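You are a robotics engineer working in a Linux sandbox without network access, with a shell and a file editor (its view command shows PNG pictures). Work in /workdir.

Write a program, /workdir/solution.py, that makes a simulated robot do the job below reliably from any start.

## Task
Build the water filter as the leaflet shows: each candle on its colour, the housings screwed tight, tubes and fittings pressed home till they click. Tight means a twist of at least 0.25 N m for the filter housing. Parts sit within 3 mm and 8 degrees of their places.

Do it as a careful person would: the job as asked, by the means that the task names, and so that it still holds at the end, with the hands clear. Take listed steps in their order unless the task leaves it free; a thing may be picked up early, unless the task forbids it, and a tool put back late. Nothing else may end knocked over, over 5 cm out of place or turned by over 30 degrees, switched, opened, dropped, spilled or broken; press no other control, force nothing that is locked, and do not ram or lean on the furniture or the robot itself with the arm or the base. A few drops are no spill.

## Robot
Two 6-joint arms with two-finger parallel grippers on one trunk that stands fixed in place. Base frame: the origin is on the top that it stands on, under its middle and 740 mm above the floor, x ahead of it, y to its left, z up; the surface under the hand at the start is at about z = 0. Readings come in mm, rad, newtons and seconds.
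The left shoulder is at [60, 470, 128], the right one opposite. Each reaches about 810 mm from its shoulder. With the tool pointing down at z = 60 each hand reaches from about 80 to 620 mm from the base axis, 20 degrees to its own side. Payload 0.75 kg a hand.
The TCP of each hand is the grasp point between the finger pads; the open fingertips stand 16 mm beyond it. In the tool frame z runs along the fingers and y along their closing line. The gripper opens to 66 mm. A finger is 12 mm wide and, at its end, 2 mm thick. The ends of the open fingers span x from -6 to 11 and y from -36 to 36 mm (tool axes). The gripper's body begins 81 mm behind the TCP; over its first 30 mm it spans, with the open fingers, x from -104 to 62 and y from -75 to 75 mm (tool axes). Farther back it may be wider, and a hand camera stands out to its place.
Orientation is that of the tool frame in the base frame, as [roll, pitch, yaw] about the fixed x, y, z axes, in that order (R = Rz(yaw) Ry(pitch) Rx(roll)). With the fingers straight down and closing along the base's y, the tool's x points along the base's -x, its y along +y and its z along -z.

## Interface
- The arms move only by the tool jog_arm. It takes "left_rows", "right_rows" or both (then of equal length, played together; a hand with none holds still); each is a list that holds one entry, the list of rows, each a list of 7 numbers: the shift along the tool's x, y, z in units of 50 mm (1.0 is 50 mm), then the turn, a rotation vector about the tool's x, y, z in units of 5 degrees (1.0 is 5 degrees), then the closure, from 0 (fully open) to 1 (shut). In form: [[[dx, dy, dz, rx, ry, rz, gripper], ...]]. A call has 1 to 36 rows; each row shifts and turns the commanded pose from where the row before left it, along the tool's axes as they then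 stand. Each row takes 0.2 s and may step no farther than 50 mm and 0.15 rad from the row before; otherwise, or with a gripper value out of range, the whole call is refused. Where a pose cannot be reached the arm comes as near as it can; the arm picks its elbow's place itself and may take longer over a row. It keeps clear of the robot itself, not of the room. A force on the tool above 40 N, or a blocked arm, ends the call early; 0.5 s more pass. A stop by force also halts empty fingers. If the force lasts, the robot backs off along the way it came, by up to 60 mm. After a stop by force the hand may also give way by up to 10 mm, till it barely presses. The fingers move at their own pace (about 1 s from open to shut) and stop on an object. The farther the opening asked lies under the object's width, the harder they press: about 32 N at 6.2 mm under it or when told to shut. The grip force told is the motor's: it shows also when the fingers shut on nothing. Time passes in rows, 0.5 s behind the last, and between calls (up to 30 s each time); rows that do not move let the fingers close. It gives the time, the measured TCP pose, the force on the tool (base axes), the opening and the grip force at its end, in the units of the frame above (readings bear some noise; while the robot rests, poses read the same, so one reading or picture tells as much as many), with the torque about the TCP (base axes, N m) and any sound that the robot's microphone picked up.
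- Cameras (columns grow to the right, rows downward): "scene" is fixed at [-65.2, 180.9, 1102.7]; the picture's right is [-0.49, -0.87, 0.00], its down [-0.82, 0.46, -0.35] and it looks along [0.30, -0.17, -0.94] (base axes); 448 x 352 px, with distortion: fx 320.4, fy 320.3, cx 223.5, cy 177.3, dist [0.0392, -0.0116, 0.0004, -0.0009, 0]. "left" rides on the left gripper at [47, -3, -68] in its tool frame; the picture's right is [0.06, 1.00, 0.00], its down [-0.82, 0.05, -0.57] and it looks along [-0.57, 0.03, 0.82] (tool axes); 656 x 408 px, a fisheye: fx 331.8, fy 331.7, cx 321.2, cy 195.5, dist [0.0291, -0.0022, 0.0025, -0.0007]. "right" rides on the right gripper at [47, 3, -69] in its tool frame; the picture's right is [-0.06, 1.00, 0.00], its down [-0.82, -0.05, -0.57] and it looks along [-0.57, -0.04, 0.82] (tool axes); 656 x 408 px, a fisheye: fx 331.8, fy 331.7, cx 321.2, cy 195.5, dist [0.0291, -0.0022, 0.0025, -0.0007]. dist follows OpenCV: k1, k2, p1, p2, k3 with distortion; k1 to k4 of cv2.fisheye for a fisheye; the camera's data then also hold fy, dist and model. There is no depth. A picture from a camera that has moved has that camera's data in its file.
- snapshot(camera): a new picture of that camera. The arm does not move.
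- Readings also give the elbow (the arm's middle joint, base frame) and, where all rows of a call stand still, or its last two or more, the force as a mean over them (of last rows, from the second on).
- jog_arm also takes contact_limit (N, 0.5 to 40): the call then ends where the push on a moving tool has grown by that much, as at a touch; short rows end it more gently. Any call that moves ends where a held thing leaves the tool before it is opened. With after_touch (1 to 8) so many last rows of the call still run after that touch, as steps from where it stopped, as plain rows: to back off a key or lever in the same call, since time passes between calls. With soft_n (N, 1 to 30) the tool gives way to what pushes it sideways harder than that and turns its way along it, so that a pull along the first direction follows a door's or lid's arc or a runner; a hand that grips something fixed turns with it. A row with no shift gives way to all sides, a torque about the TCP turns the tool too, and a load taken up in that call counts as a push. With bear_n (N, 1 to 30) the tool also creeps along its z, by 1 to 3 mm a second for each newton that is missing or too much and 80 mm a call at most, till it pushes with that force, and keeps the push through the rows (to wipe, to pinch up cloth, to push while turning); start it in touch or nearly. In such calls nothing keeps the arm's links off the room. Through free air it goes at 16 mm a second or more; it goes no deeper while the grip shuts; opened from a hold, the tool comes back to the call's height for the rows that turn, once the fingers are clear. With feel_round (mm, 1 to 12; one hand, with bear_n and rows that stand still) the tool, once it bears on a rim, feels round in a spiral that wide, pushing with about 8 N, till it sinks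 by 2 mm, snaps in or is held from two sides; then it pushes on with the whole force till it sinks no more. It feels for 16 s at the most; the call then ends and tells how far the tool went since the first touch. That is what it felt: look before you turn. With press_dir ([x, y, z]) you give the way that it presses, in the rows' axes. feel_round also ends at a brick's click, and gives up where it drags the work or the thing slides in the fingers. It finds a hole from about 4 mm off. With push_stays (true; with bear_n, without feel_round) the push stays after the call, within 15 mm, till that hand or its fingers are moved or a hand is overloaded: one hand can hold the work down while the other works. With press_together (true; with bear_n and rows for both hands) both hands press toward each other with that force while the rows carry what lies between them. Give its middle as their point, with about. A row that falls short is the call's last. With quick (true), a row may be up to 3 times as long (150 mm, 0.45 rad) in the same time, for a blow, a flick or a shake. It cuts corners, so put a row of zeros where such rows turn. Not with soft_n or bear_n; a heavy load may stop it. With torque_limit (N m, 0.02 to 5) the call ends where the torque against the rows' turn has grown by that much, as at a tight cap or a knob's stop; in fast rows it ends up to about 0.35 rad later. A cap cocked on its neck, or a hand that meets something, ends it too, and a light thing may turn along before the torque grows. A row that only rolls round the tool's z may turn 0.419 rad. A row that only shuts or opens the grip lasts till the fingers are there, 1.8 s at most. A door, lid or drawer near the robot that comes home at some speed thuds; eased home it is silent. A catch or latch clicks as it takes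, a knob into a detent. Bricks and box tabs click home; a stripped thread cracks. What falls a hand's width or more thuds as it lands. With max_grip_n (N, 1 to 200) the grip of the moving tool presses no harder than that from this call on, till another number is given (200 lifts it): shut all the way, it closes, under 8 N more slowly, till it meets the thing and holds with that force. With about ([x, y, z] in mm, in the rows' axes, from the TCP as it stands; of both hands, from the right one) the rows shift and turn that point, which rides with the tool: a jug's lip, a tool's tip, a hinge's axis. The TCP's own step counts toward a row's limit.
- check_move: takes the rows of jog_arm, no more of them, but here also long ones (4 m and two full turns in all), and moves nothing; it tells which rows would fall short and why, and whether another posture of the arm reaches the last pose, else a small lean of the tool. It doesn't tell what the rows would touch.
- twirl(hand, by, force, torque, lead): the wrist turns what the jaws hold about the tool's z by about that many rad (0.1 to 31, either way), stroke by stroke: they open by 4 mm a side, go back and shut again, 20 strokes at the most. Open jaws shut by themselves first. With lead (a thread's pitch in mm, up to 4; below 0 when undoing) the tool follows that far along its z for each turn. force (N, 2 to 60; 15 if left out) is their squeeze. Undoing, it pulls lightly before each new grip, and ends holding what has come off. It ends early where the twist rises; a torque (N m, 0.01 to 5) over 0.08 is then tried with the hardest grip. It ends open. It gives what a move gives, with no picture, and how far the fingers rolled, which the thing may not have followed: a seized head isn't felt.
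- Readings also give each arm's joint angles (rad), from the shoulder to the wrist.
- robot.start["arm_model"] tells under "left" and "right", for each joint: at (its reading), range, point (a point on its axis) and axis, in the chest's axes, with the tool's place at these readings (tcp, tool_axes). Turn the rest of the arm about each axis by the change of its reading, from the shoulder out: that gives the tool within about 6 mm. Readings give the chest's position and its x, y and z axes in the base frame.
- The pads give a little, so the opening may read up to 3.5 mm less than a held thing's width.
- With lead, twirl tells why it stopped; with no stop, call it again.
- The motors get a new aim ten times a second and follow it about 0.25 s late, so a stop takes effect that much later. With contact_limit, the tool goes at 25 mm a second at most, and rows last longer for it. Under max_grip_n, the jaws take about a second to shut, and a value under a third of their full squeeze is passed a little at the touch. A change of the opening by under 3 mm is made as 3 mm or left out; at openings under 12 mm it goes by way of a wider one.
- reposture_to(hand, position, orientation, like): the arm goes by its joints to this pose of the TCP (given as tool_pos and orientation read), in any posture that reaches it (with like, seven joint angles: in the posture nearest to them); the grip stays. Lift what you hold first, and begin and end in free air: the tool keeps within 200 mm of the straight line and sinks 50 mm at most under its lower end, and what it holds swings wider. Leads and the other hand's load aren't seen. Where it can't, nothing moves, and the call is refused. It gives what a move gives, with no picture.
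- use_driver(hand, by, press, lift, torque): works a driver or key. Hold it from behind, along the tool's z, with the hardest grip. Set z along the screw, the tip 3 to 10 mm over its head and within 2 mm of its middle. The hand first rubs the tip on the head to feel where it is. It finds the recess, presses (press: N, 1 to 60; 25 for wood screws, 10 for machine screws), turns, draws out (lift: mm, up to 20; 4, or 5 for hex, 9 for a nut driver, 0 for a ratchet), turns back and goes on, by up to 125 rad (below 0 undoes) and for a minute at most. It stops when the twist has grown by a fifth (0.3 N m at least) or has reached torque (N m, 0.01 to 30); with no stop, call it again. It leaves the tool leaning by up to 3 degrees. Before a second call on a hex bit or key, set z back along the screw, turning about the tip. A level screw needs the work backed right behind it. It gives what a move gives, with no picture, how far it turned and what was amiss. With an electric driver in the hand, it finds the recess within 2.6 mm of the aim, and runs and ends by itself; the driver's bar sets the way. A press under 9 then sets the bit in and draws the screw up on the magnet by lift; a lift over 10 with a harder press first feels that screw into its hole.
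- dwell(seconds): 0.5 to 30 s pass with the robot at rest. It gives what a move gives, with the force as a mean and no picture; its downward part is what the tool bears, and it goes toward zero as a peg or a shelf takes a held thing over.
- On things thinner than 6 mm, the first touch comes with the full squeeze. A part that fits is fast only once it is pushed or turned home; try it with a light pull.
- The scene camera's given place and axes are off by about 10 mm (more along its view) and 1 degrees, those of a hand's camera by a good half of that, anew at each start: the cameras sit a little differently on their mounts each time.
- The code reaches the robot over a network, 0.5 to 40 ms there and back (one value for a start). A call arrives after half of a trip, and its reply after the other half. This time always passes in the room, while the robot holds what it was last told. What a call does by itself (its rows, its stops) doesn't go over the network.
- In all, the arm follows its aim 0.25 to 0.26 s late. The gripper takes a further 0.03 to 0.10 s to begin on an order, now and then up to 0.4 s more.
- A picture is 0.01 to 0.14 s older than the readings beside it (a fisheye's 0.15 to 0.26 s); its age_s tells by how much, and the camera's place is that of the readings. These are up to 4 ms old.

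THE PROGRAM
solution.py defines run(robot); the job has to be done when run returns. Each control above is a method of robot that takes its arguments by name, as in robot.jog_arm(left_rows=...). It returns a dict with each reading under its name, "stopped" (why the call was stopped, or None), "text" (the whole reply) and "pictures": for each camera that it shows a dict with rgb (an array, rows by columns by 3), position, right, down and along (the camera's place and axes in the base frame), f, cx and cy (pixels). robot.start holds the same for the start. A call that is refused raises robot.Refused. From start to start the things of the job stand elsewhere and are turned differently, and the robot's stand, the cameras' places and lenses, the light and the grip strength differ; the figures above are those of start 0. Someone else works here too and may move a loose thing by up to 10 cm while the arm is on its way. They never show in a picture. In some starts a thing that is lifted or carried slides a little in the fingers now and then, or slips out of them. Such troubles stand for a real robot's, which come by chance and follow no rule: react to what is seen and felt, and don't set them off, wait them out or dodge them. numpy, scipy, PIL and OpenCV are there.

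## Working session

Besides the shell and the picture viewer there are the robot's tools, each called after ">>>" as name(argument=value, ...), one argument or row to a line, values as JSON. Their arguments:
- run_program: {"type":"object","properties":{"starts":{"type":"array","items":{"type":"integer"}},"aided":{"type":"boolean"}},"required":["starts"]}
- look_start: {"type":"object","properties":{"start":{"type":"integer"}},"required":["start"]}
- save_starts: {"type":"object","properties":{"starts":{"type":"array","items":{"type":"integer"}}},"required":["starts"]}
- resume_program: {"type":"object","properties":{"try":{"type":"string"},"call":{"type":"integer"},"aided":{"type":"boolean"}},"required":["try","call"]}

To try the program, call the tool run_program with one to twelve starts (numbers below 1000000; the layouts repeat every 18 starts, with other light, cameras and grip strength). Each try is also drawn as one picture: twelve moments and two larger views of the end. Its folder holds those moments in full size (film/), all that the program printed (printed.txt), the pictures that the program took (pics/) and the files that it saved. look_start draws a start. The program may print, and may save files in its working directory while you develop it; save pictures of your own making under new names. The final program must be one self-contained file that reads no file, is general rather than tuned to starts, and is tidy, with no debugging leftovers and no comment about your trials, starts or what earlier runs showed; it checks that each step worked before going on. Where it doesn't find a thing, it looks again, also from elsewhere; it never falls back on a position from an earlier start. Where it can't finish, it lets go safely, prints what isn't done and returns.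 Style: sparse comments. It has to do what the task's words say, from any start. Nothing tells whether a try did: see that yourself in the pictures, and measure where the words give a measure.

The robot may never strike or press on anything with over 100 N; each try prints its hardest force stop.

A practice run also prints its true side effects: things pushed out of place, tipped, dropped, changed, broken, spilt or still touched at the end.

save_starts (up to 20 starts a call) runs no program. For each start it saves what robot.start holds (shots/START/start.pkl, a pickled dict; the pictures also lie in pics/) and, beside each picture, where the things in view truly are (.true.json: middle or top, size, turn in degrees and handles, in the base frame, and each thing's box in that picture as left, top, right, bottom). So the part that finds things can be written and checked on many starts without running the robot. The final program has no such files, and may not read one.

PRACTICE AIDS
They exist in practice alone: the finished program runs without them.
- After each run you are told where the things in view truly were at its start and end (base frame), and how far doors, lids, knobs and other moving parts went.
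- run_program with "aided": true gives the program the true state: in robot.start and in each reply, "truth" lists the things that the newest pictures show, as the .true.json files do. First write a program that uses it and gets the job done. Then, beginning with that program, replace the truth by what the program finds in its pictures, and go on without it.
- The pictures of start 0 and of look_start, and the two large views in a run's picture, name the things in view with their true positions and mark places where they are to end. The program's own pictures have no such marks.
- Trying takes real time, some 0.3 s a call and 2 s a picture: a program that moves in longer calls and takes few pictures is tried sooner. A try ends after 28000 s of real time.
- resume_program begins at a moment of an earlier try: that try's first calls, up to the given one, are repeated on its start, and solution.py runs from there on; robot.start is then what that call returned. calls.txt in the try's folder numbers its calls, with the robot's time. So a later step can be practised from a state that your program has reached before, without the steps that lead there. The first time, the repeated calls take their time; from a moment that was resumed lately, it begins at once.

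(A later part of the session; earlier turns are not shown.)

```bash
cd /workdir && ls && wc -l src/*.py && cat src/f_job.py
```

```text
F.pkl
G.pkl
a.txt
base.py
build.py
det.py
dev.py
dry.py
e1.py
ed.py
exp.py
exp2.py
exp_mech.py
geo.py
idx.pkl
idx.py
lg.py
mont.py
moved.py
off.py
pics
poses.pkl
poses2.pkl
runs
shape.py
shots
sol.py
solution.py
src
src_025
start0
t1.py
t10.py
t11.py
t12.py
t13.py
t2.py
t3.py
t4.py
t5.py
t6.py
t7.py
t8.py
t9.py
v
vis.py
  386 src/a_vision.py
  148 src/b_kit.py
  201 src/c_arm.py
   95 src/d_calib.py
  240 src/e_room.py
  447 src/f_job.py
 1517 total


# ---------------------------------------------------------------- taking parts

# How a part is held. low: height of the lowest fingertip on it; bite: from the fingertips to the middle of the contact;
# draw: the lift that frees it from its stand; spots: where the part's axis may lie in the tool.
Hold = namedtuple('Hold', 'low bite width opening draw yaws leans banks spots squeeze ease', defaults=((0,), ((3.75, 0),), 200, 14))
ROUND = range(-180, 180, 15)
HOLDS = {
    'ring': Hold(-.4, 3, 3.6, 17, 10, (0, 15, -15, 30, -30, 180, 165, -165, 150, -150), (0, 8, -8), spots=((3.75, 26.1), (3.75, -26.1)), squeeze=14, ease=3),
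    'candle': Hold(50, 12, 36.5, 56, 10, ROUND, (0, 10, 20, 30, 40)),
    'bung': Hold(10.5, 4, 22.5, 38, 18, ROUND, (0, 15, -15, 25, -25, 35, -35)),
    'housing': Hold(66, 12, 53, 66, 10, ROUND, (0, 8, 16, 24), spots=((1, 0),)),
    'tube': Hold(39, 8, 9, 28, 26, (90, -90), (0, 10, 20, 30, 40), (0, 10, -10, 20, -20)),
    'gauge': Hold(27.5, 7, 39, 56, 26, ROUND, (0, 10, 20, 30, 40)),
    'elbow': Hold(25, 8, 15, 32, 26, (90, -90), (0, 10, 20, 30, 40)),
    'knob': Hold(4, 7, 25, 42, 10, ROUND, (0, 15, -15, 25, -25, 35, -35)),
    'spout': Hold(122, 14, 8, 30, 26, (-90,), (0, 7, -7, 14, -14, 20), ease=7),
}

# How a part goes in. level: its foot when seated; entry: how far above that it meets its socket; top: where fingertips can
# press it; keyed: its turn matters.
Socket = namedtuple('Socket', 'level entry top clicks keyed', defaults=(False, False))
SOCKETS = {
    'ring': Socket(30.8, 14, (0, 0, 20)),
    'candle': Socket(DISC, 12, (0, 11, 75)),
    'bung': Socket(109.8, 9, (0, 0, 18)),
    'housing': Socket(32.7, 95, None),
    'tube': Socket(29, 19, (0, 0, 53.5), True),
    'gauge': Socket(29, 19, (0, 0, 43), True, True),
    'elbow': Socket(29, 19, (0, 0, 42), True, True),
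    'knob': Socket(36.5, 10, (0, 0, 20)),
    'spout': Socket(29, 19, (0, 22, 165), True, True),
}
PITCH, TURNS, TIGHT = 3., 3., .6


def grasp_pose(hold, yaw, lean, bank, spot):
    height = hold.low + hold.bite * np.cos(np.radians(lean)) + 5 * np.sin(np.radians(abs(lean)))
    return hand_at([0, 0, height], yaw, lean, bank) @ shift(-spot[0], -spot[1], hold.bite - 15)


class Job:
    def __init__(self, robot):
        self.robot = robot
        self.right, self.left = Arm(robot, 'right'), Arm(robot, 'left')
        self.room = Room([self.right, self.left])
        self.loads = {self.right: None, self.left: None}
        self.busy = None

    def park(self, arm):
        part = self.loads[arm]
        travel(self.room, arm, hand_at([280, np.sign(arm.points[0, 1]) * 400, 290 if part else 260]), part)

    def use(self, arm):
        if self.busy not in (None, arm):
            self.park(self.busy)
        self.busy = arm

    def prepare(self):
        room, right, left = self.room, self.right, self.left
        left.move(hand_at([280, 400, 280]))
        room.head = calibrate(right)
        right.closure, pictures = 0., []
        for spot, yaw, lean in (((330, -60, 225), 20, 12), ((350, -280, 230), 0, 15), ((400, -420, 230), 0, 10),
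                                ((270, -400, 230), -85, 12), ((170, -350, 220), -90, 22)):
            right.move(hand_at(spot, yaw, lean), wait=1)
            pictures.append(right.look())
        right.move(hand_at([280, -400, 260]))
        room.wall = find_border(pictures[3:], -90, 450, 1000)[0]
        leaflet, length = find_border(pictures[:3], 0, room.head[0, 3] + 70, LEAFLET + 15)
        room.leaflet = None if leaflet is None else (leaflet, max(LEAFLET - length / 2, length / 2))
        calibrate(left, room.head)
        left.closure = 0.
        for spot, yaw, lean in (((340, 200, 225), -60, 5), ((170, 180, 225), -60, 5)):
            left.move(hand_at(spot, yaw, lean), wait=1)
            pictures.append(left.look())
        left.move(hand_at([280, 400, 260]))
        for picture in pictures:
            room.update(picture)

    def plan(self, arm, part, place):
        """The effort and the best way to hold a part, and its place on the head turned to suit that."""
        hold, socket, posts, ways, bound = HOLDS[part.sort], SOCKETS[part.sort], self.room.posts(part), [], 400
        wide, narrow = hand_points(hold.opening), hand_points(min(hold.width + 10, OPEN))
        seat = self.room.head @ place @ shift(z=socket.entry + 3 if part.sort == 'ring' else 0)
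        for bank, lean, spot in product(hold.banks, hold.leans, hold.spots):
            slant = (lean / hold.ease) ** 2 + (bank / 10) ** 2
            grasps, picks, places = [grasp_pose(hold, yaw, lean, bank, spot) for yaw in hold.yaws], [], []
            for G in grasps:
                A, B = part.T @ G, seat @ G
                stops = [A, A @ shift(z=-50), part.slide @ A, shift(z=hold.draw + 15) @ part.slide @ A]
                picks.append(cost(self.room, arm, stops, wide, posts, bound - slant))
                places.append(cost(self.room, arm, [B, shift(z=socket.entry + 18) @ B], narrow, posts, bound - slant))
            for i, G in enumerate(grasps):
                j = i if socket.keyed else np.argmin(places)
                ways.append((slant + picks[i] + places[j], G, place @ turn('z', hold.yaws[j] - hold.yaws[i])))
                ways[-1] += ((arm.side, hold.yaws[i], hold.yaws[j], lean, bank, spot, round(float(picks[i]), 1), round(float(places[j]), 1)),)  #dev
                bound = min(bound, ways[-1][0] + 10)
        for way in sorted(ways, key=lambda way: way[0])[:15]:
            if way[0] < bound and arm.may_go(part.T @ way[1]) and arm.may_go(part.slide @ part.T @ way[1]):
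                self.chosen, way = way[3], way[:3]  #dev
                return way
        return np.inf, None, None

    def find(self, arm, part):
        """Looks where the part was last seen, then around there, then over the whole table."""
        spots = [np.array([x, y]) for y in (-180, -330, -30, -480, 120, -570) for x in (420, 280, 160, 540)]
        if part.T is not None:
            last = part.T[:2, 3]
            spots = [last + step for step in ((0, 0), (-80, 0), (80, 0), (0, 80), (0, -80))] + sorted(spots, key=lambda s: np.linalg.norm(s - last))
        arm.closure = 0.
        for k, spot in enumerate(spots):
            T = vantage(self.room, arm, spot)
            if T is not None:
                travel(self.room, arm, T)
                if part in self.room.update(arm.look()):
                    return
                log(' not seen', self.robot.n, spot)
            if k == 4:
                part.T = None
        raise Trouble('no %s is found' % part.name)

    def track(self, arm, part, sigma):
        """Sees again where a part stands that the hand is about to take."""
        found = refine(arm.look().behind(self.room.screens(part)), part.kind, part.T, sigma, (20, 10, 6, 3, 2))
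        log(' track', self.robot.n, dg(inv(part.T) @ found.T), found.hits, found.tried)
        if found.hits < max(.33 * found.tried, 12):
            raise Trouble('the %s is not where it was' % part.name)
        part.T = found.T

    def grasp(self, arm, part, place):
        """Takes hold of a part so that it can go to a place."""
        hold = HOLDS[part.sort]
        _, G, part.place = self.plan(arm, part, place)
        if G is None:
            raise Trouble('the %s cannot be reached' % part.name)
        log(' plan', self.chosen)
        arm.closure = 1 - hold.opening / OPEN
        travel(self.room, arm, part.T @ G @ shift(z=-50))
        self.track(arm, part, spread((8, 8, .5), (.3, .3, 0.01 if hold.yaws is ROUND or part.sort == 'ring' else 8)))
        arm.reach(part.T @ G @ shift(z=-28), part.T @ G @ shift(z=-8), stride=12)
        self.track(arm, part, spread((2, 2, .5), (.3, .3, 0.01 if hold.yaws is ROUND or part.sort == 'ring' else 2)))
        arm.settle(part.T @ G, within=1.3, height=.7, tries=5)
        log(' at', dg(inv(part.T @ G) @ arm.tool))
        if np.linalg.norm((inv(part.T @ G) @ arm.tool)[:3, 3]) > 5:
            raise Trouble('the hand does not get to the %s' % part.name)
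        part.hold = inv(arm.tool) @ part.T
        part.hold = shift(y=-apply(part.hold @ G, [0, 0, 15 - hold.bite])[1]) @ part.hold
        self.loads[arm], part.fitted = part, False
        arm.grip(0, max_grip_n=hold.squeeze)
        log(' width', arm.width, arm.reply[arm.side + '_finger_force'])
        self.check_hold(arm)
        if part.slide[:3, 3].any():
            slide, part.slide = part.slide, np.eye(4)
            arm.reach(slide @ arm.tool, stride=7)

    def take(self, arm, part, place):
        self.grasp(arm, part, place)
        part.source = arm.tool @ part.hold
        arm.reach(shift(z=HOLDS[part.sort].draw + 15) @ arm.tool, stride=8)
        self.check_hold(arm)

    def holds(self, arm):
        width = HOLDS[self.loads[arm].sort].width
        return abs(arm.width - width) < min(4, .5 * width)

    def check_hold(self, arm):
        part = self.loads[arm]
        if not self.holds(arm):
            raise Trouble('the %s is not in the fingers' % part.name)
        part.T = arm.tool @ part.hold

    def see_hold(self, arm, picture):
        """Learns how the part lies in the fingers now."""
        self.check_hold(arm)
        part, pads = self.loads[arm], shift(4, 0, 7)
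        model = placed(part.kind.model, inv(pads) @ part.hold)
        sigma = spread(1, 3) if part.sort == 'ring' else spread((1, .3, 1), (.3, 2, .5))
        found = fit([(picture, picture.camera, model)], arm.tool @ pads, sigma, (16, 10, 6, 3, 2))
        log(' hand', self.robot.n, dg(inv(arm.tool @ pads) @ found.T), found.hits, found.tried)
        if found.hits > .3 * found.tried:
            part.hold = inv(arm.tool) @ found.T @ inv(pads) @ part.hold
        part.T = arm.tool @ part.hold

    def see_head(self, picture, part):
        """The head as it stands in this picture, which is truer close by than the arm's own reckoning."""
        room = self.room
        picture = picture.behind(room.screens(part) + ([] if part.sort == 'ring' else list(part.posts() + [0, 0, 1, 0, 0])))
        found = fit([(picture, picture.camera, room.assembly)], room.head, spread((3, 3, 1), (.15, .15, .5)), (14, 8, 5, 3, 2))
        log(' head', dg(inv(room.head) @ found.T), found.hits, found.tried)
        if found.hits < max(.35 * found.tried, 15):
            raise Trouble('the head is not where it was')
        return found.T

    def hover(self, arm, place, height):
        """Holds the part over its place; returns that place as seen from there."""
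        part = self.loads[arm]
        self.check_hold(arm)
        arm.reach(shift(z=height) @ self.room.head @ place @ inv(part.hold), stride=10)
        picture = arm.look()
        self.see_hold(arm, picture)
        return self.see_head(picture, part) @ place

    def enter(self, arm, part):
        """Brings the held part into its socket."""
        entry = SOCKETS[part.sort].entry
        travel(self.room, arm, shift(z=entry + 18) @ self.room.head @ part.place @ inv(part.hold), part)
        for _ in range(4):
            seat = self.hover(arm, part.place, entry + 8)
            arm.settle(seat @ shift(z=entry + 2.5) @ inv(part.hold), part.hold[:3, 3])
            log(' over', self.robot.n, dg(inv(seat) @ arm.tool @ part.hold))
            arm.move(seat @ shift(z=max(entry - 8, 1)) @ inv(part.hold), stride=3.5, wait=1)
            log(' in', dg(inv(seat) @ arm.tool @ part.hold), arm.force)
            if (inv(seat) @ arm.tool @ part.hold)[2, 3] > entry - 5:
                arm.push(5, bear_n=9, feel_round=4, press_dir=[float(v) for v in -arm.tool[2, :3]])
                log(' felt', dg(inv(seat) @ arm.tool @ part.hold), arm.force)
            self.see_hold(arm, arm.look())
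            off = inv(seat) @ part.T
            log(' seen', dg(off), nt(self, part, seat))
            if off[2, 3] < entry - 4.5 and np.hypot(*off[:2, 3]) < 4:
                return seat
            arm.move(shift(z=12) @ arm.tool, stride=6)
        raise Trouble('the %s does not go in' % part.name)

    def press(self, arm, part, seat):
        """Presses the held part straight down, ever harder, till it clicks or is home."""
        clicks = SOCKETS[part.sort].clicks
        if (inv(seat) @ part.T)[2, 3] > 3:
            arm.move(seat @ shift(z=1.5) @ inv(part.hold), stride=3)
        for force in (10, 15, 20, 24, 28, 31, 33):
            arm.bear(-force * UP, part.hold[:3, 3])
            height = (inv(seat) @ arm.tool @ part.hold)[2, 3]
            log(' press', force, dg(inv(seat) @ arm.tool @ part.hold), arm.force, arm.heard, nt(self, part, seat))
            if 'snap' in arm.heard or height < -3.5 or not clicks and force >= 15 and height < .8:
                break
        arm.bear(-2 * UP, part.hold[:3, 3])

    def hook(self, arm, part):
        """Hooks the ring's far side over its boss and draws it snug, so that it falls home when let go."""
        grip = unit(apply(inv(part.hold), [3.75, 0, 13]) * [1, 1, 0])
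        dip = pose(p=26 * grip) @ pose(rot(np.radians(6) * np.cross(grip, UP))) @ pose(p=-26 * grip)
        travel(self.room, arm, shift(z=44) @ self.room.head @ part.place @ dip @ inv(part.hold), part)
        seat = self.hover(arm, part.place @ dip, 32) @ inv(dip)
        level = DISC + 1.2 - part.place[2, 3] - apply(inv(part.hold), [(-1.2, 0, 15), (8.7, 0, 15)])[:, 2].min()
        for slack, height, within in ((3, 7, 1.), (3, 0, 1.5), (-.5, 0, .6)):
            arm.settle(seat @ pose(p=(level + height) * UP - slack * grip) @ dip @ inv(part.hold), part.hold[:3, 3], within, 1., 5)
            log(' hook', self.robot.n, dg(inv(seat) @ arm.tool @ part.hold), grip, arm.force)
        self.check_hold(arm)

    def cover(self, arm, part):
        """Lowers a housing over its candle onto the thread."""
        travel(self.room, arm, shift(z=113) @ self.room.head @ part.place @ inv(part.hold), part)
        seat = self.hover(arm, part.place, 105)
        arm.settle(seat @ shift(z=98) @ inv(part.hold), part.hold[:3, 3], 1.5, 3)
        arm.reach(*(seat @ shift(z=height) @ inv(part.hold) for height in (75, 45)), stride=8)
        seat = self.hover(arm, part.place, 21)
        arm.settle(seat @ shift(z=15) @ inv(part.hold), part.hold[:3, 3], .6, 2)
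        log(' over', self.robot.n, dg(inv(seat) @ arm.tool @ part.hold), arm.force)
        arm.move(seat @ shift(z=7) @ inv(part.hold), stride=3, wait=1)
        log(' in', dg(inv(seat) @ arm.tool @ part.hold), arm.force)
        if (inv(seat) @ arm.tool @ part.hold)[2, 3] > 14:
            raise Trouble('the housing does not get down to its thread')
        return seat

    def screw(self, arm, seat):
        """Turns a housing down stroke by stroke: briskly at first, slowly near the end of its thread."""
        heading = np.degrees(np.arctan2(*(seat[:3, 3] - arm.points[1])[1::-1]))
        turned, stroke, brisk = 0., 2.4, 2 * np.pi * TURNS - .9
        while turned < 2 * np.pi * (TURNS + 3):
            start = hand_at(apply(seat, [0, 0, 84 + PITCH * max(TURNS - turned / 2 / np.pi, 0)]), heading + np.degrees(stroke / 2))
            arm.reach(start)
            arm.settle(start, (0, 0, 0), 1, 3, 3)
            if abs(arm.grip(0, max_grip_n=200) - HOLDS['housing'].width) > 4:
                raise Trouble('the housing is not in the fingers')
            first, stopped = arm.q[5], None
            quick = np.clip(brisk - turned, 0, stroke)
            for angle, step in ((quick, .3), (stroke - quick, .035)):
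                n = int(np.ceil(angle / step))
                if n and not stopped:
                    row = [0., 0., float(PITCH * angle / n / 2 / np.pi / 50), 0., 0., float(np.degrees(angle / n) / 5), 1.]
                    stopped = arm.jog([row] * n, torque_limit=.2)['stopped']
            turned += arm.q[5] - first
            log(' turn', self.robot.n, round(np.degrees(turned)), dg(inv(start) @ arm.tool), arm.force, arm.torque, nt(self, 'housing', seat))
            if stopped:
                for _ in range(12):
                    arm.jog([[0., 0., 0., 0., 0., .15, 1.]] + arm.still(3))
                    log('   tight', dg(inv(start) @ arm.tool), arm.torque, nt(self, 'housing', seat))
                    if arm.torque[2] > TIGHT:
                        arm.grip(OPEN)
                        return
            arm.grip(OPEN)
        raise Trouble('the housing does not come tight')

    def let_go(self, arm):
        part = self.loads[arm]
        part.T, part.hold, self.loads[arm] = arm.tool @ part.hold, None, None
        arm.grip(min(max(arm.width, HOLDS[part.sort].width) + 12, OPEN))

    def inspect(self, arm, part):
        """Draws back and sees how far a part is from its place."""
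        arm.move(shift(z=40) @ arm.tool, stride=10)
        arm.grip(OPEN)
        picture, room = arm.look(), self.room
        part.T = room.head @ part.place
        head = self.see_head(picture, part)
        screens = room.screens(part) + (list(posts_at(head, HEAD_POSTS)) if part.sort == 'ring' else [])
        found = refine(picture.behind(screens), part.kind, head @ part.place, spread(3, 4))
        off = inv(head @ part.place) @ found.T
        log(' AFTER', part.sort, self.robot.n, dg(off), found.hits, found.tried, nt(self, part, found.T), arm.heard)
        if part.sort == 'housing':
            room.move_head(head)
        part.T = room.head @ part.place @ off
        part.fitted = found.hits > .35 * found.tried and np.hypot(*off[:2, 3]) < 3
        if not part.fitted:
            raise Trouble('the %s is not in its place' % part.name)
        return off

    def tamp(self, arm, part):
        """Presses a part that stands too high home with the fingertips; a ring is pressed on both sides of its boss."""
        ring, seat, posts = part.sort == 'ring', self.room.head @ part.place, self.room.posts(part)
        high = np.degrees(np.arctan2(part.T[1, 2], part.T[0, 2]))
        yaws = high + np.array([90, -90]) if ring else yaw_of(seat) + np.array(HOLDS[part.sort].yaws)
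        top, width = apply(seat, SOCKETS[part.sort].top), 50.5 * ring
        poses = [(lean, hand_at(top, yaw, lean) @ shift(-3.75, 0, -15)) for yaw in yaws for lean in (0, 10, 20)]
        T = min(poses, key=lambda p: (p[0] / 5) ** 2 + cost(self.room, arm, [p[1], shift(z=25) @ p[1]], hand_points(width), posts))[1]
        arm.closure = 1 - max(width, 30) / OPEN
        travel(self.room, arm, shift(z=25) @ T)
        T = self.see_head(arm.look(), part) @ inv(self.room.head) @ T
        arm.grip(width, max_grip_n=200)
        arm.settle(shift(z=4 if ring else 4 + max(part.T[2, 3] - seat[2, 3], 0)) @ T, within=.7)
        arm.move(shift(z=-14 if ring else 0) @ T, stride=3)
        foot = apply(inv(T), seat[:3, 3])
        for force in () if ring else (10, 17, 24, 30, 34, 36):
            if 'snap' not in arm.heard:
                arm.bear(force * unit(seat[:3, 3] - top), foot)
                log(' tamp', force, dg(inv(T) @ arm.tool), arm.force, arm.heard, nt(self, part, seat))
        arm.bear(-2 * UP, foot)

    def attempt(self, arm, part, place):
        """One go at fitting a part, from wherever it is now; tells whether it is home."""
        if part.fitted and part.sort != 'housing':
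            self.tamp(arm, part)
        else:
            if part.hold is None and not part.fitted:
                self.find(arm, part)
                self.take(arm, part, place)
            arm.heard, seat = '', self.room.head @ place
            if part.sort == 'ring':
                self.hook(arm, part)
            elif part.sort != 'housing':
                self.press(arm, part, self.enter(arm, part))
            elif not part.fitted:
                seat = self.cover(arm, part)
            if not part.fitted:
                self.let_go(arm)
                part.fitted = True
            if part.sort == 'housing':
                self.screw(arm, seat)
        off = self.inspect(arm, part)
        return off[2, 3] < 2.5 and tilt_of(off) < 6 and ('snap' in arm.heard or not SOCKETS[part.sort].clicks)

    def recover(self, arm):
        """Gets the hand out of the work after a mishap."""
        part = self.loads[arm]
        if part and not self.holds(arm):
            part.hold = self.loads[arm] = None
        if not self.loads[arm]:
            arm.grip(min(arm.width + 8, OPEN))
        if arm.tool[2, 3] < 215:
            arm.move(raised(arm, arm.tool, min(arm.tool[2, 3] + 110, 225)), stride=15)

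    def put_back(self, arm):
        part = self.loads[arm]
        self.use(arm)
        home = part.source @ inv(part.hold)
        travel(self.room, arm, shift(z=HOLDS[part.sort].draw + 15) @ home, part)
        arm.settle(shift(z=HOLDS[part.sort].draw) @ home, part.hold[:3, 3])
        arm.move(home, stride=4, contact_limit=12)
        self.let_go(arm)
        self.recover(arm)

    def install(self, name, x, y):
        place = shift(x, y, SOCKETS[name.split()[-1]].level) @ turn('z', 180 * (name == 'spout'))
        part = next(part for part in self.room.parts if part.name == name and not part.done)
        arm = self.left if name in ('gauge', 'elbow') else self.right
        if name == 'tube' and part.T is not None:
            arm = min(self.loads, key=lambda arm: self.plan(arm, part, place)[0])
        log('=====', part.name, arm.side, self.robot.n, self.robot.t)
        for _ in range(3):
            try:
                self.use(arm)
                part.done = self.attempt(arm, part, place)
                if part.done:
                    return
            except Trouble as trouble:
                log(' TROUBLE', self.robot.n, trouble, nt(self, part, np.eye(4) if part.T is None else part.T))
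                self.recover(arm)
        raise Trouble('the %s could not be fitted' % name)

    def free_bungs(self):
        """Slides the strip of bungs out of the corner beside the plinth; it is slid back with the last of them."""
        arm, parts, place = self.right, self.room.parts, shift(z=SOCKETS['bung'].level)
        bungs = [part for part in parts if part.name == 'bung']
        for bung in bungs:
            if bung.T is None:
                self.find(arm, bung)
        bungs.sort(key=lambda bung: bung.T[0, 3])
        parts[:] = bungs + [part for part in parts if part not in bungs]
        self.find(arm, bungs[1])
        step, slide = pose(p=20 * unit((bungs[2].T - bungs[0].T)[:3, 3] * [1, 1, 0])), np.eye(4)
        for _ in range(6):
            if self.plan(arm, bungs[0], place)[0] < 16:
                break
            slide = step @ slide
            for bung in bungs:
                bung.T = step @ bung.T
        log('===== slide', slide[:3, 3])
        if slide[:3, 3].any():
            bungs[2].T, bungs[2].slide = inv(slide) @ bungs[2].T, slide
            for bung in bungs[:2]:
                bung.T = inv(slide) @ bung.T
            self.grasp(arm, bungs[2], place)
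            self.let_go(arm)
            bungs[2].slide = inv(slide)
            for bung in bungs[:2]:
                bung.T = slide @ bung.T

    def pass_spout(self):
        """The left hand stands the spout in the empty inlet, where the right hand can reach it."""
        spout, left = self.room.parts[-1], self.left
        log('===== pass spout', self.robot.n)
        self.use(left)
        self.take(left, spout, shift(0, 147.9, PLATE + 1) @ turn('z', 20))
        self.enter(left, spout)
        left.move(shift(z=-5) @ left.tool, stride=3)
        self.let_go(left)
        self.inspect(left, spout)
        self.use(self.right)
        self.take(self.right, spout, shift(0, -147.9, SOCKETS['spout'].level) @ turn('z', 180))

    def steps(self):
        for name in ('ring', 'candle', 'bung', 'housing'):
            for colour, y in BOSSES.items():
                yield colour + ' candle' if name == 'candle' else name, 0, y
        yield from (('tube', NEAR_ROW, -45), ('tube', NEAR_ROW, 45), ('gauge', NEAR_ROW, 120), ('elbow', 0, 147.9),
                    ('spout', 0, -147.9), ('knob', NEAR_ROW, -120))
```

```bash
cd /workdir && cat src/a_vision.py
```

```text
"""Builds the three-stage water filter in the order of its leaflet."""
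from collections import namedtuple
from copy import copy
from itertools import product

import cv2
import numpy as np
from scipy.optimize import least_squares
from scipy.spatial.transform import Rotation

UP = np.array([0., 0., 1.])


class Trouble(Exception):
    pass


# ---------------------------------------------------------------- geometry

def pose(R=None, p=None):
    T = np.eye(4)
    if R is not None:
        T[:3, :3] = R
    if p is not None:
        T[:3, 3] = p
    return T


def shift(x=0., y=0., z=0.):
    return pose(p=[x, y, z])


def rot(v):
    return cv2.Rodrigues(np.asarray(v, float))[0]


def turn(axis, degrees):
    return pose(rot(np.eye(3)['xyz'.index(axis)] * np.radians(degrees)))


def inv(T):
    return pose(T[:3, :3].T, -T[:3, :3].T @ T[:3, 3])


def rotvec(R):
    return Rotation.from_matrix(R).as_rotvec()


def from_vec(x):
    return pose(rot(x[3:]), x[:3])


def to_vec(T):
    return np.r_[T[:3, 3], rotvec(T[:3, :3])]


def apply(T, points):
    return np.asarray(points, float) @ T[:3, :3].T + T[:3, 3]


def unit(v):
    return v / (np.linalg.norm(v, axis=-1, keepdims=True) + 1e-12)


def yaw_of(T):
    return np.degrees(np.arctan2(T[1, 0] - T[0, 1], T[0, 0] + T[1, 1]))


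def tilt_of(T):
    return np.degrees(np.arccos(np.clip(T[2, 2], -1, 1)))


def upright(p, yaw=0.):
    return pose(p=p) @ turn('z', yaw)


def spread(mm, degrees):
    return np.r_[np.broadcast_to(mm, 3), np.radians(np.broadcast_to(degrees, 3))].astype(float)


def ramp(x, a, b):
    return np.clip((x - a) / (b - a), 0, 1)


# ---------------------------------------------------------------- pictures

def tint(colours, name):
    """How well white-balanced colours match a named material, from 0 to 1."""
    if name is None:
        return np.ones(colours.shape[:-1], np.float32)
    flat = np.maximum(colours, 1e-3).astype(np.float32).reshape(-1, 1, 3)
    h, s, v = np.moveaxis(cv2.cvtColor(flat, cv2.COLOR_RGB2HSV).reshape(colours.shape), -1, 0)
    hue, sat, val = TINTS[name]
    fit = 1. if hue is None else ramp(np.abs((h - hue[0] + 180) % 360 - 180), hue[1] + hue[2], hue[1])
    for x, edges in ((s, sat), (v, val)):
        for none, full in edges:
            fit = fit * ramp(x, none, full)
    return fit


TINTS = {
    'blue': ((218, 18, 8), [(.25, .5)], [(.12, .2)]),
    'green': ((135, 25, 8), [(.2, .4)], [(.08, .15)]),
    'teal': ((180, 16, 8), [(.25, .45)], [(.08, .15)]),
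    'cream': ((42, 10, 8), [(.08, .17), (.48, .38)], [(.35, .5)]),
    'yellow': ((45, 8, 5), [(.55, .7)], [(.25, .4)]),
    'orange': ((20, 7, 4), [(.62, .74)], [(.15, .28)]),
    'amber': ((20, 11, 5), [(.4, .6)], [(.12, .22)]),
    'glass': ((215, 25, 15), [(.02, .1), (.55, .45)], [(.3, .42)]),
    'red': ((2, 10, 8), [(.35, .55)], [(.2, .32)]),
    'wood': ((27, 8, 8), [(.25, .4)], [(.12, .2)]),
    'black': (None, [(.4, .25)], [(.42, .3)]),
    'dark': (None, [], [(.4, .28)]),
    'grey': (None, [(.25, .14)], [(.3, .42)]),
    'white': (None, [(.2, .1)], [(.45, .65)]),
}

Edge = namedtuple('Edge', 'points tangents outward inner outer')
Fit = namedtuple('Fit', 'T hits tried')


def line(a, b, outward, n, inner, outer=None):
    a, b = np.array(a, float), np.array(b, float)
    points = a + np.linspace(0, 1, n)[:, None] * (b - a)
    return Edge(points, np.tile(unit(b - a), (n, 1)), np.tile(np.array(outward, float), (n, 1)), inner, outer)


def circle(centre, radius, n, inner, outer=None, hole=False):
    a = np.arange(n) * 2 * np.pi / n
    out = np.c_[np.cos(a), np.sin(a), 0 * a]
    return Edge(centre + radius * out, np.cross(UP, out), -out if hole else out, inner, outer)


def keep(edge, chosen):
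    return Edge(*(field[chosen] for field in edge[:3]), *edge[3:])


def facing(edge, eye):
    return (edge.outward * unit(eye - edge.points)).sum(1)


def far(edge, eye, limit=.05):
    return keep(edge, facing(edge, eye) < limit)


def near(edge, eye, limit=.05):
    return keep(edge, facing(edge, eye) > limit)


def flanks(path, radius, eye, inner, outer=None):
    """The two outlines of a round bar that runs along path."""
    path = np.asarray(path, float)
    along = unit(np.gradient(path, axis=0))
    sight = eye - path
    across = sight - (sight * along).sum(1)[:, None] * along
    k = np.minimum(radius / np.linalg.norm(across, axis=1), 1)[:, None]
    clear = (np.linalg.norm(across, axis=1) > .25 * np.linalg.norm(sight, axis=1)) & (k[:, 0] < .95)
    edges = []
    for side in (-1, 1):
        out = k * unit(across) + side * np.sqrt(1 - k * k) * unit(np.cross(along, across))
        edges.append(keep(Edge(path + radius * out, along, out, inner, outer), clear))
    return edges


def post(z0, z1, n, x=0., y=0.):
    return np.c_[np.full(n, x), np.full(n, y), np.linspace(z0, z1, n)]


def bend(y, z, radius, first, last, n=8):
    a = np.radians(np.linspace(first, last, n))
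    return np.c_[0 * a, y + radius * np.cos(a), z + radius * np.sin(a)]


def lathe(*profile, n=60):
    """Points on a round solid, from (radius, height) pairs."""
    return np.concatenate([circle([0, 0, z], radius, n, None).points for radius, z in profile])


def pipe(path, radius):
    """The convex pieces of a round bar that runs along a path in the y-z plane."""
    legs = unit(np.diff(path, axis=0))
    cuts = [apply(pose(np.c_[[1, 0, 0], np.cross(along, [1, 0, 0]), along], p), lathe((radius, 0), n=36))
            for p, along in zip(path, unit(np.r_[legs[:1], legs] + np.r_[legs, legs[-1:]]))]
    return [np.r_[a, b] for a, b in zip(cuts, cuts[1:])]


def outline(solids, eye, step, inner, outer=None):
    """The outline of a body made of convex solids, with a point every so many mm."""
    sight = np.concatenate(solids).mean(0) - eye
    right = unit(np.cross(sight, np.eye(3)[np.abs(sight).argmin()]))
    frame = np.c_[right, np.cross(unit(sight), right)] * (sight @ sight)
    hulls, pieces = [], []

    def flatten(points):
        return (points - eye) @ frame / ((points - eye) @ sight)[:, None]

    for points in solids:
        flat = flatten(points)
        hull = cv2.convexHull(flat.astype(np.float32), returnPoints=False)[:, 0]
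        hull = np.r_[hull, hull[0]]
        sides = np.diff(flat[hull], axis=0)
        run = np.r_[0, np.linalg.norm(sides, axis=1).cumsum()]
        share, k = np.modf(np.interp(np.arange(step / 2, run[-1], step), run, np.arange(len(run))))
        a, b = points[hull[k.astype(int)]], points[hull[k.astype(int) + 1]]
        spots = a + share[:, None] * (b - a)
        out = unit(np.cross(b - a, spots - eye))
        pieces.append((spots, unit(b - a), out * np.sign((out * (spots - points.mean(0))).sum(1))[:, None]))
        hulls.append((flat[hull[:-1]], unit(sides[:, ::-1] * [-1, 1])))
    edge = Edge(*map(np.concatenate, zip(*pieces)), inner, outer)
    flat = flatten(edge.points + .1 * edge.outward)
    depth = np.max([(flat @ inward.T - (corners * inward).sum(1)).min(1) for corners, inward in hulls], 0)
    return keep(edge, depth < .03)


def body(colour, step, *solids):
    return lambda eye: [outline(solids, eye, step, colour)]


def placed(model, T):
    back, R = inv(T), T[:3, :3].T
    return lambda eye: [Edge(apply(T, e.points), e.tangents @ R, e.outward @ R, *e[3:]) for e in model(apply(back, eye))]


def finger_model(width):
    def model(eye):
        edges = []
        for s in (-1, 1):
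            y = width / 2
            front, back = np.array([8.66, s * (y - .24), 14.76]), np.array([-1.18, s * (y - .24), 14.76])
            root, rim, ridge = np.array([-21.17, s * (y + 5.36), -40]), front + [0, s * 1.97, 0], [15.54, s * (y + 17), -20]
            edges += [line(.85 * front + .15 * back, .15 * front + .85 * back, [0, -s, 1], 12, 'dark'),
                      line(.95 * back + .05 * root, root, [-1, -s, 0], 30, 'dark'),
                      line(.95 * rim + .05 * np.array(ridge), ridge, [1, s, 1], 30, 'dark')]
        return edges
    return model


class Picture:
    """A hand camera's picture, with the camera's place in the room and in the tool."""

    def __init__(self, data, tool, mount, width):
        self.data, self.tool, self.mount, self.width = data, tool, mount, width
        rgb = data['rgb'].astype(np.float32)
        smooth = cv2.GaussianBlur(rgb, (0, 0), 1.5)
        low = smooth.min(2)
        white = np.median(smooth[low >= np.percentile(low, 96)], 0)
        white = np.clip(white / white[1], [.9, 1, .84], [1.14, 1, 1.04]) * np.clip(white[1], 165, 240)
        self.img = cv2.GaussianBlur(rgb / white.astype(np.float32), (0, 0), .7)
        self.free = np.ones(low.shape, np.uint8)
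        self.free[:4], self.free[-4:], self.free[:, :4], self.free[:, -4:] = 0, 0, 0, 0
        self.screens = []

    @property
    def camera(self):
        return self.tool @ self.mount

    def behind(self, posts):
        """The same picture, without what these posts hide."""
        picture = copy(self)
        picture.screens = posts
        return picture

    def mask_fingers(self):
        for s in (-1, 1):
            y = self.width / 2
            corners = np.array([(9.5, y - 1, 15.3), (-1.8, y - 1, 15.3), (-34, y + 8, -75), (-34, y + 90, -75), (30, y + 60, -68),
                                (24, y + 45, -38), (19, y + 21, -24), (9.5, y + 2.3, 15.3)]) * [1, s, 1]
            outline = np.concatenate([np.linspace(a, b, 12) for a, b in zip(corners, np.roll(corners, -1, 0))])
            cv2.fillPoly(self.free, [self.project(apply(inv(self.mount), outline)).round().astype(np.int32)], 0)

    def project(self, P):
        d = self.data
        r = np.hypot(P[..., 0], P[..., 1]) + 1e-9
        angle = np.arctan2(r, P[..., 2])
        k = angle * np.polyval([*d['dist'][::-1], 1], np.minimum(angle, 1.6) ** 2) / r
        return np.stack([d['f'] * P[..., 0] * k + d['cx'], d['fy'] * P[..., 1] * k + d['cy']], -1)

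    def on_level(self, uv, z):
        """Where the sight lines through these pixels meet the level z."""
        d = self.data
        xy = (np.asarray(uv, float) - [d['cx'], d['cy']]) / [d['f'], d['fy']]
        angle = bent = np.linalg.norm(xy, axis=-1, keepdims=True) + 1e-9
        for _ in range(6):
            angle = bent / np.polyval([*d['dist'][::-1], 1], angle ** 2)
        C = self.camera
        ray = np.concatenate([np.sin(angle) * xy / bent, np.cos(angle)], -1) @ C[:3, :3].T
        return C[:3, 3] + ray * (z - C[2, 3]) / np.minimum(ray[..., 2:], -1e-3)

    def sample(self, uv):
        grid = uv.reshape(len(uv), -1, 2).astype(np.float32)
        return cv2.remap(self.img, grid, None, cv2.INTER_CUBIC, borderMode=cv2.BORDER_REPLICATE).reshape(*uv.shape[:-1], 3)

    def shows(self, Pc):
        """Which points, given in the camera's frame, are neither masked nor behind a known post."""
        uv = self.project(Pc)
        h, w = self.free.shape
        ok = (self.free[np.clip(uv[:, 1], 0, h - 1).astype(int), np.clip(uv[:, 0], 0, w - 1).astype(int)] > 0) & (Pc[:, 2] > 15)
        if len(self.screens):
            C, (x, y, radius, z0, z1) = self.camera, np.transpose(self.screens)
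            dx, dy, dz = (C[:3, :3] @ Pc.T + 1e-9)[..., None]
            x, y = x - C[0, 3], y - C[1, 3]
            t0, t1 = np.sort([(z0 - C[2, 3]) / dz, (z1 - C[2, 3]) / dz], 0).clip(0, 1)
            t = np.clip((dx * x + dy * y) / (dx * dx + dy * dy), t0, t1)
            ok &= ((t1 <= t0) | (np.hypot(t * dx - x, t * dy - y) > radius)).all(1)
        return ok

    def blobs(self, name, least=25):
        """The pixels of each patch of a material."""
        mask = ((tint(self.img, name) > .5) & (self.free > 0)).astype(np.uint8)
        count, labels, stats, _ = cv2.connectedComponentsWithStats(mask)
        return [np.argwhere(labels == i)[:, ::-1] for i in range(1, count) if stats[i, 4] >= least]

    def plan_view(self, z):
        """The picture as seen from above on the level z, 2 mm a pixel: colours, validity and each pixel's place."""
        C = self.camera
        span = 2 * np.arange(-int(.75 * (C[2, 3] - z)) - 20, int(.75 * (C[2, 3] - z)) + 21)
        spots = np.stack([*np.meshgrid(C[0, 3] + span, C[1, 3] + span), np.full((len(span),) * 2, z)], -1)
        local = apply(inv(C), spots)
        return self.sample(self.project(local)), self.shows(local.reshape(-1, 3)).reshape(len(span), -1), spots

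    def trace(self, T, edge, reach):
        """Looks across an edge, placed by T in the camera's frame, for where it really is."""
        edge = keep(edge, self.shows(apply(T, edge.points)))
        if not len(edge.points):
            return np.zeros((0, 3)), np.zeros((0, 2)), np.zeros((0, 2)), 0
        uv = self.project(apply(T, edge.points))
        along = unit(self.project(apply(T, edge.points + .3 * edge.tangents)) - uv)
        normal = along[:, ::-1] * [-1, 1]
        outward = self.project(apply(T, edge.points + .3 * edge.outward)) - uv
        normal *= np.where((normal * outward).sum(1) < 0, -1, 1)[:, None]
        gap = 4
        steps = np.arange(-int(2 * reach) - gap - 1, int(2 * reach) + gap + 2) * .5
        grid = uv[:, None] + steps[None, :, None] * normal[:, None]
        colours = sum(self.sample(grid + k * along[:, None]) for k in (-1, 0, 1)) / 3
        slope = np.linalg.norm(colours[:, 2:] - colours[:, :-2], axis=2)[:, gap - 1:1 - gap]
        inside = tint(colours, edge.inner)
        match = inside[:, :-2 * gap] * tint(colours, edge.outer)[:, 2 * gap:]
        if edge.inner:
            match = match * (1 - .7 * inside[:, 2 * gap:])
        steps = steps[gap:-gap]
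        peak = (slope[:, 1:-1] >= slope[:, 2:]) & (slope[:, 1:-1] > slope[:, :-2])
        score = peak * match[:, 1:-1] * np.sqrt(slope[:, 1:-1]) * (1 - .4 * (steps[1:-1] / reach) ** 2)
        i, j = np.arange(len(uv)), score.argmax(1) + 1
        before, top, after = slope[i, j - 1], slope[i, j], slope[i, j + 1]
        offset = steps[j] + .25 * (before - after) / np.minimum(before - 2 * top + after, -1e-6)
        ok = (score[i, j - 1] > 0) & (match[i, j] > .2) & (top * np.minimum(1.5 * match[i, j], 1) ** 2 > .025)
        return edge.points[ok], (uv + offset[:, None] * normal)[ok], normal[ok], len(uv)


def fit(views, T0, sigma, reaches=(12, 6, 3, 2), start=None):
    """Fits a pose near T0 to the edges of views: (picture, camera pose, model) each."""
    x = np.zeros(6) if start is None else to_vec(inv(T0) @ start)
    for reach in reaches:
        found, tried = [], 0
        for picture, camera, model in views:
            T = inv(camera) @ T0 @ from_vec(x)
            traces = [picture.trace(T, edge, reach) for edge in model(inv(T)[:3, 3])]
            found.append((picture, inv(camera) @ T0, *(np.concatenate([t[k] for t in traces]) for k in range(3))))
            tried += sum(t[3] for t in traces)

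        def misses(x):
            D = from_vec(x)
            return np.concatenate([((p.project(apply(T @ D, P)) - uv) * n).sum(1) for p, T, P, uv, n in found])

        for scale in (reach / 2, reach / 3, reach / 4, reach / 4):
            r = misses(x)
            J = np.array([(misses(x + 1e-5 * e) - r) * 1e5 for e in np.eye(6)]).T
            w = 1 / (1 + (r / scale) ** 2) / max(1., reach / 4) ** 2
            x = x - np.linalg.solve(J.T @ (J * w[:, None]) + np.diag(sigma ** -2.), J.T @ (w * r) + x / sigma ** 2)
    return Fit(T0 @ from_vec(x), int((np.abs(misses(x)) < 1).sum()), tried)


def best_fit(views, T0, sigma, reaches, nudges, enough=.7):
    """The same, begun again from nudged poses for as long as too few of the edges are found."""
    best = fit(views, T0, sigma, reaches)
    for nudge in nudges:
        if best.hits > enough * best.tried:
            break
        found = fit(views, T0 @ nudge, sigma, reaches)
        if found.hits > 1.1 * best.hits + 2:
            best = found
    return best


def around(distance, n=6):
    return [pose(p=p) for p in circle([0, 0, 0], distance, n, None).points]
```

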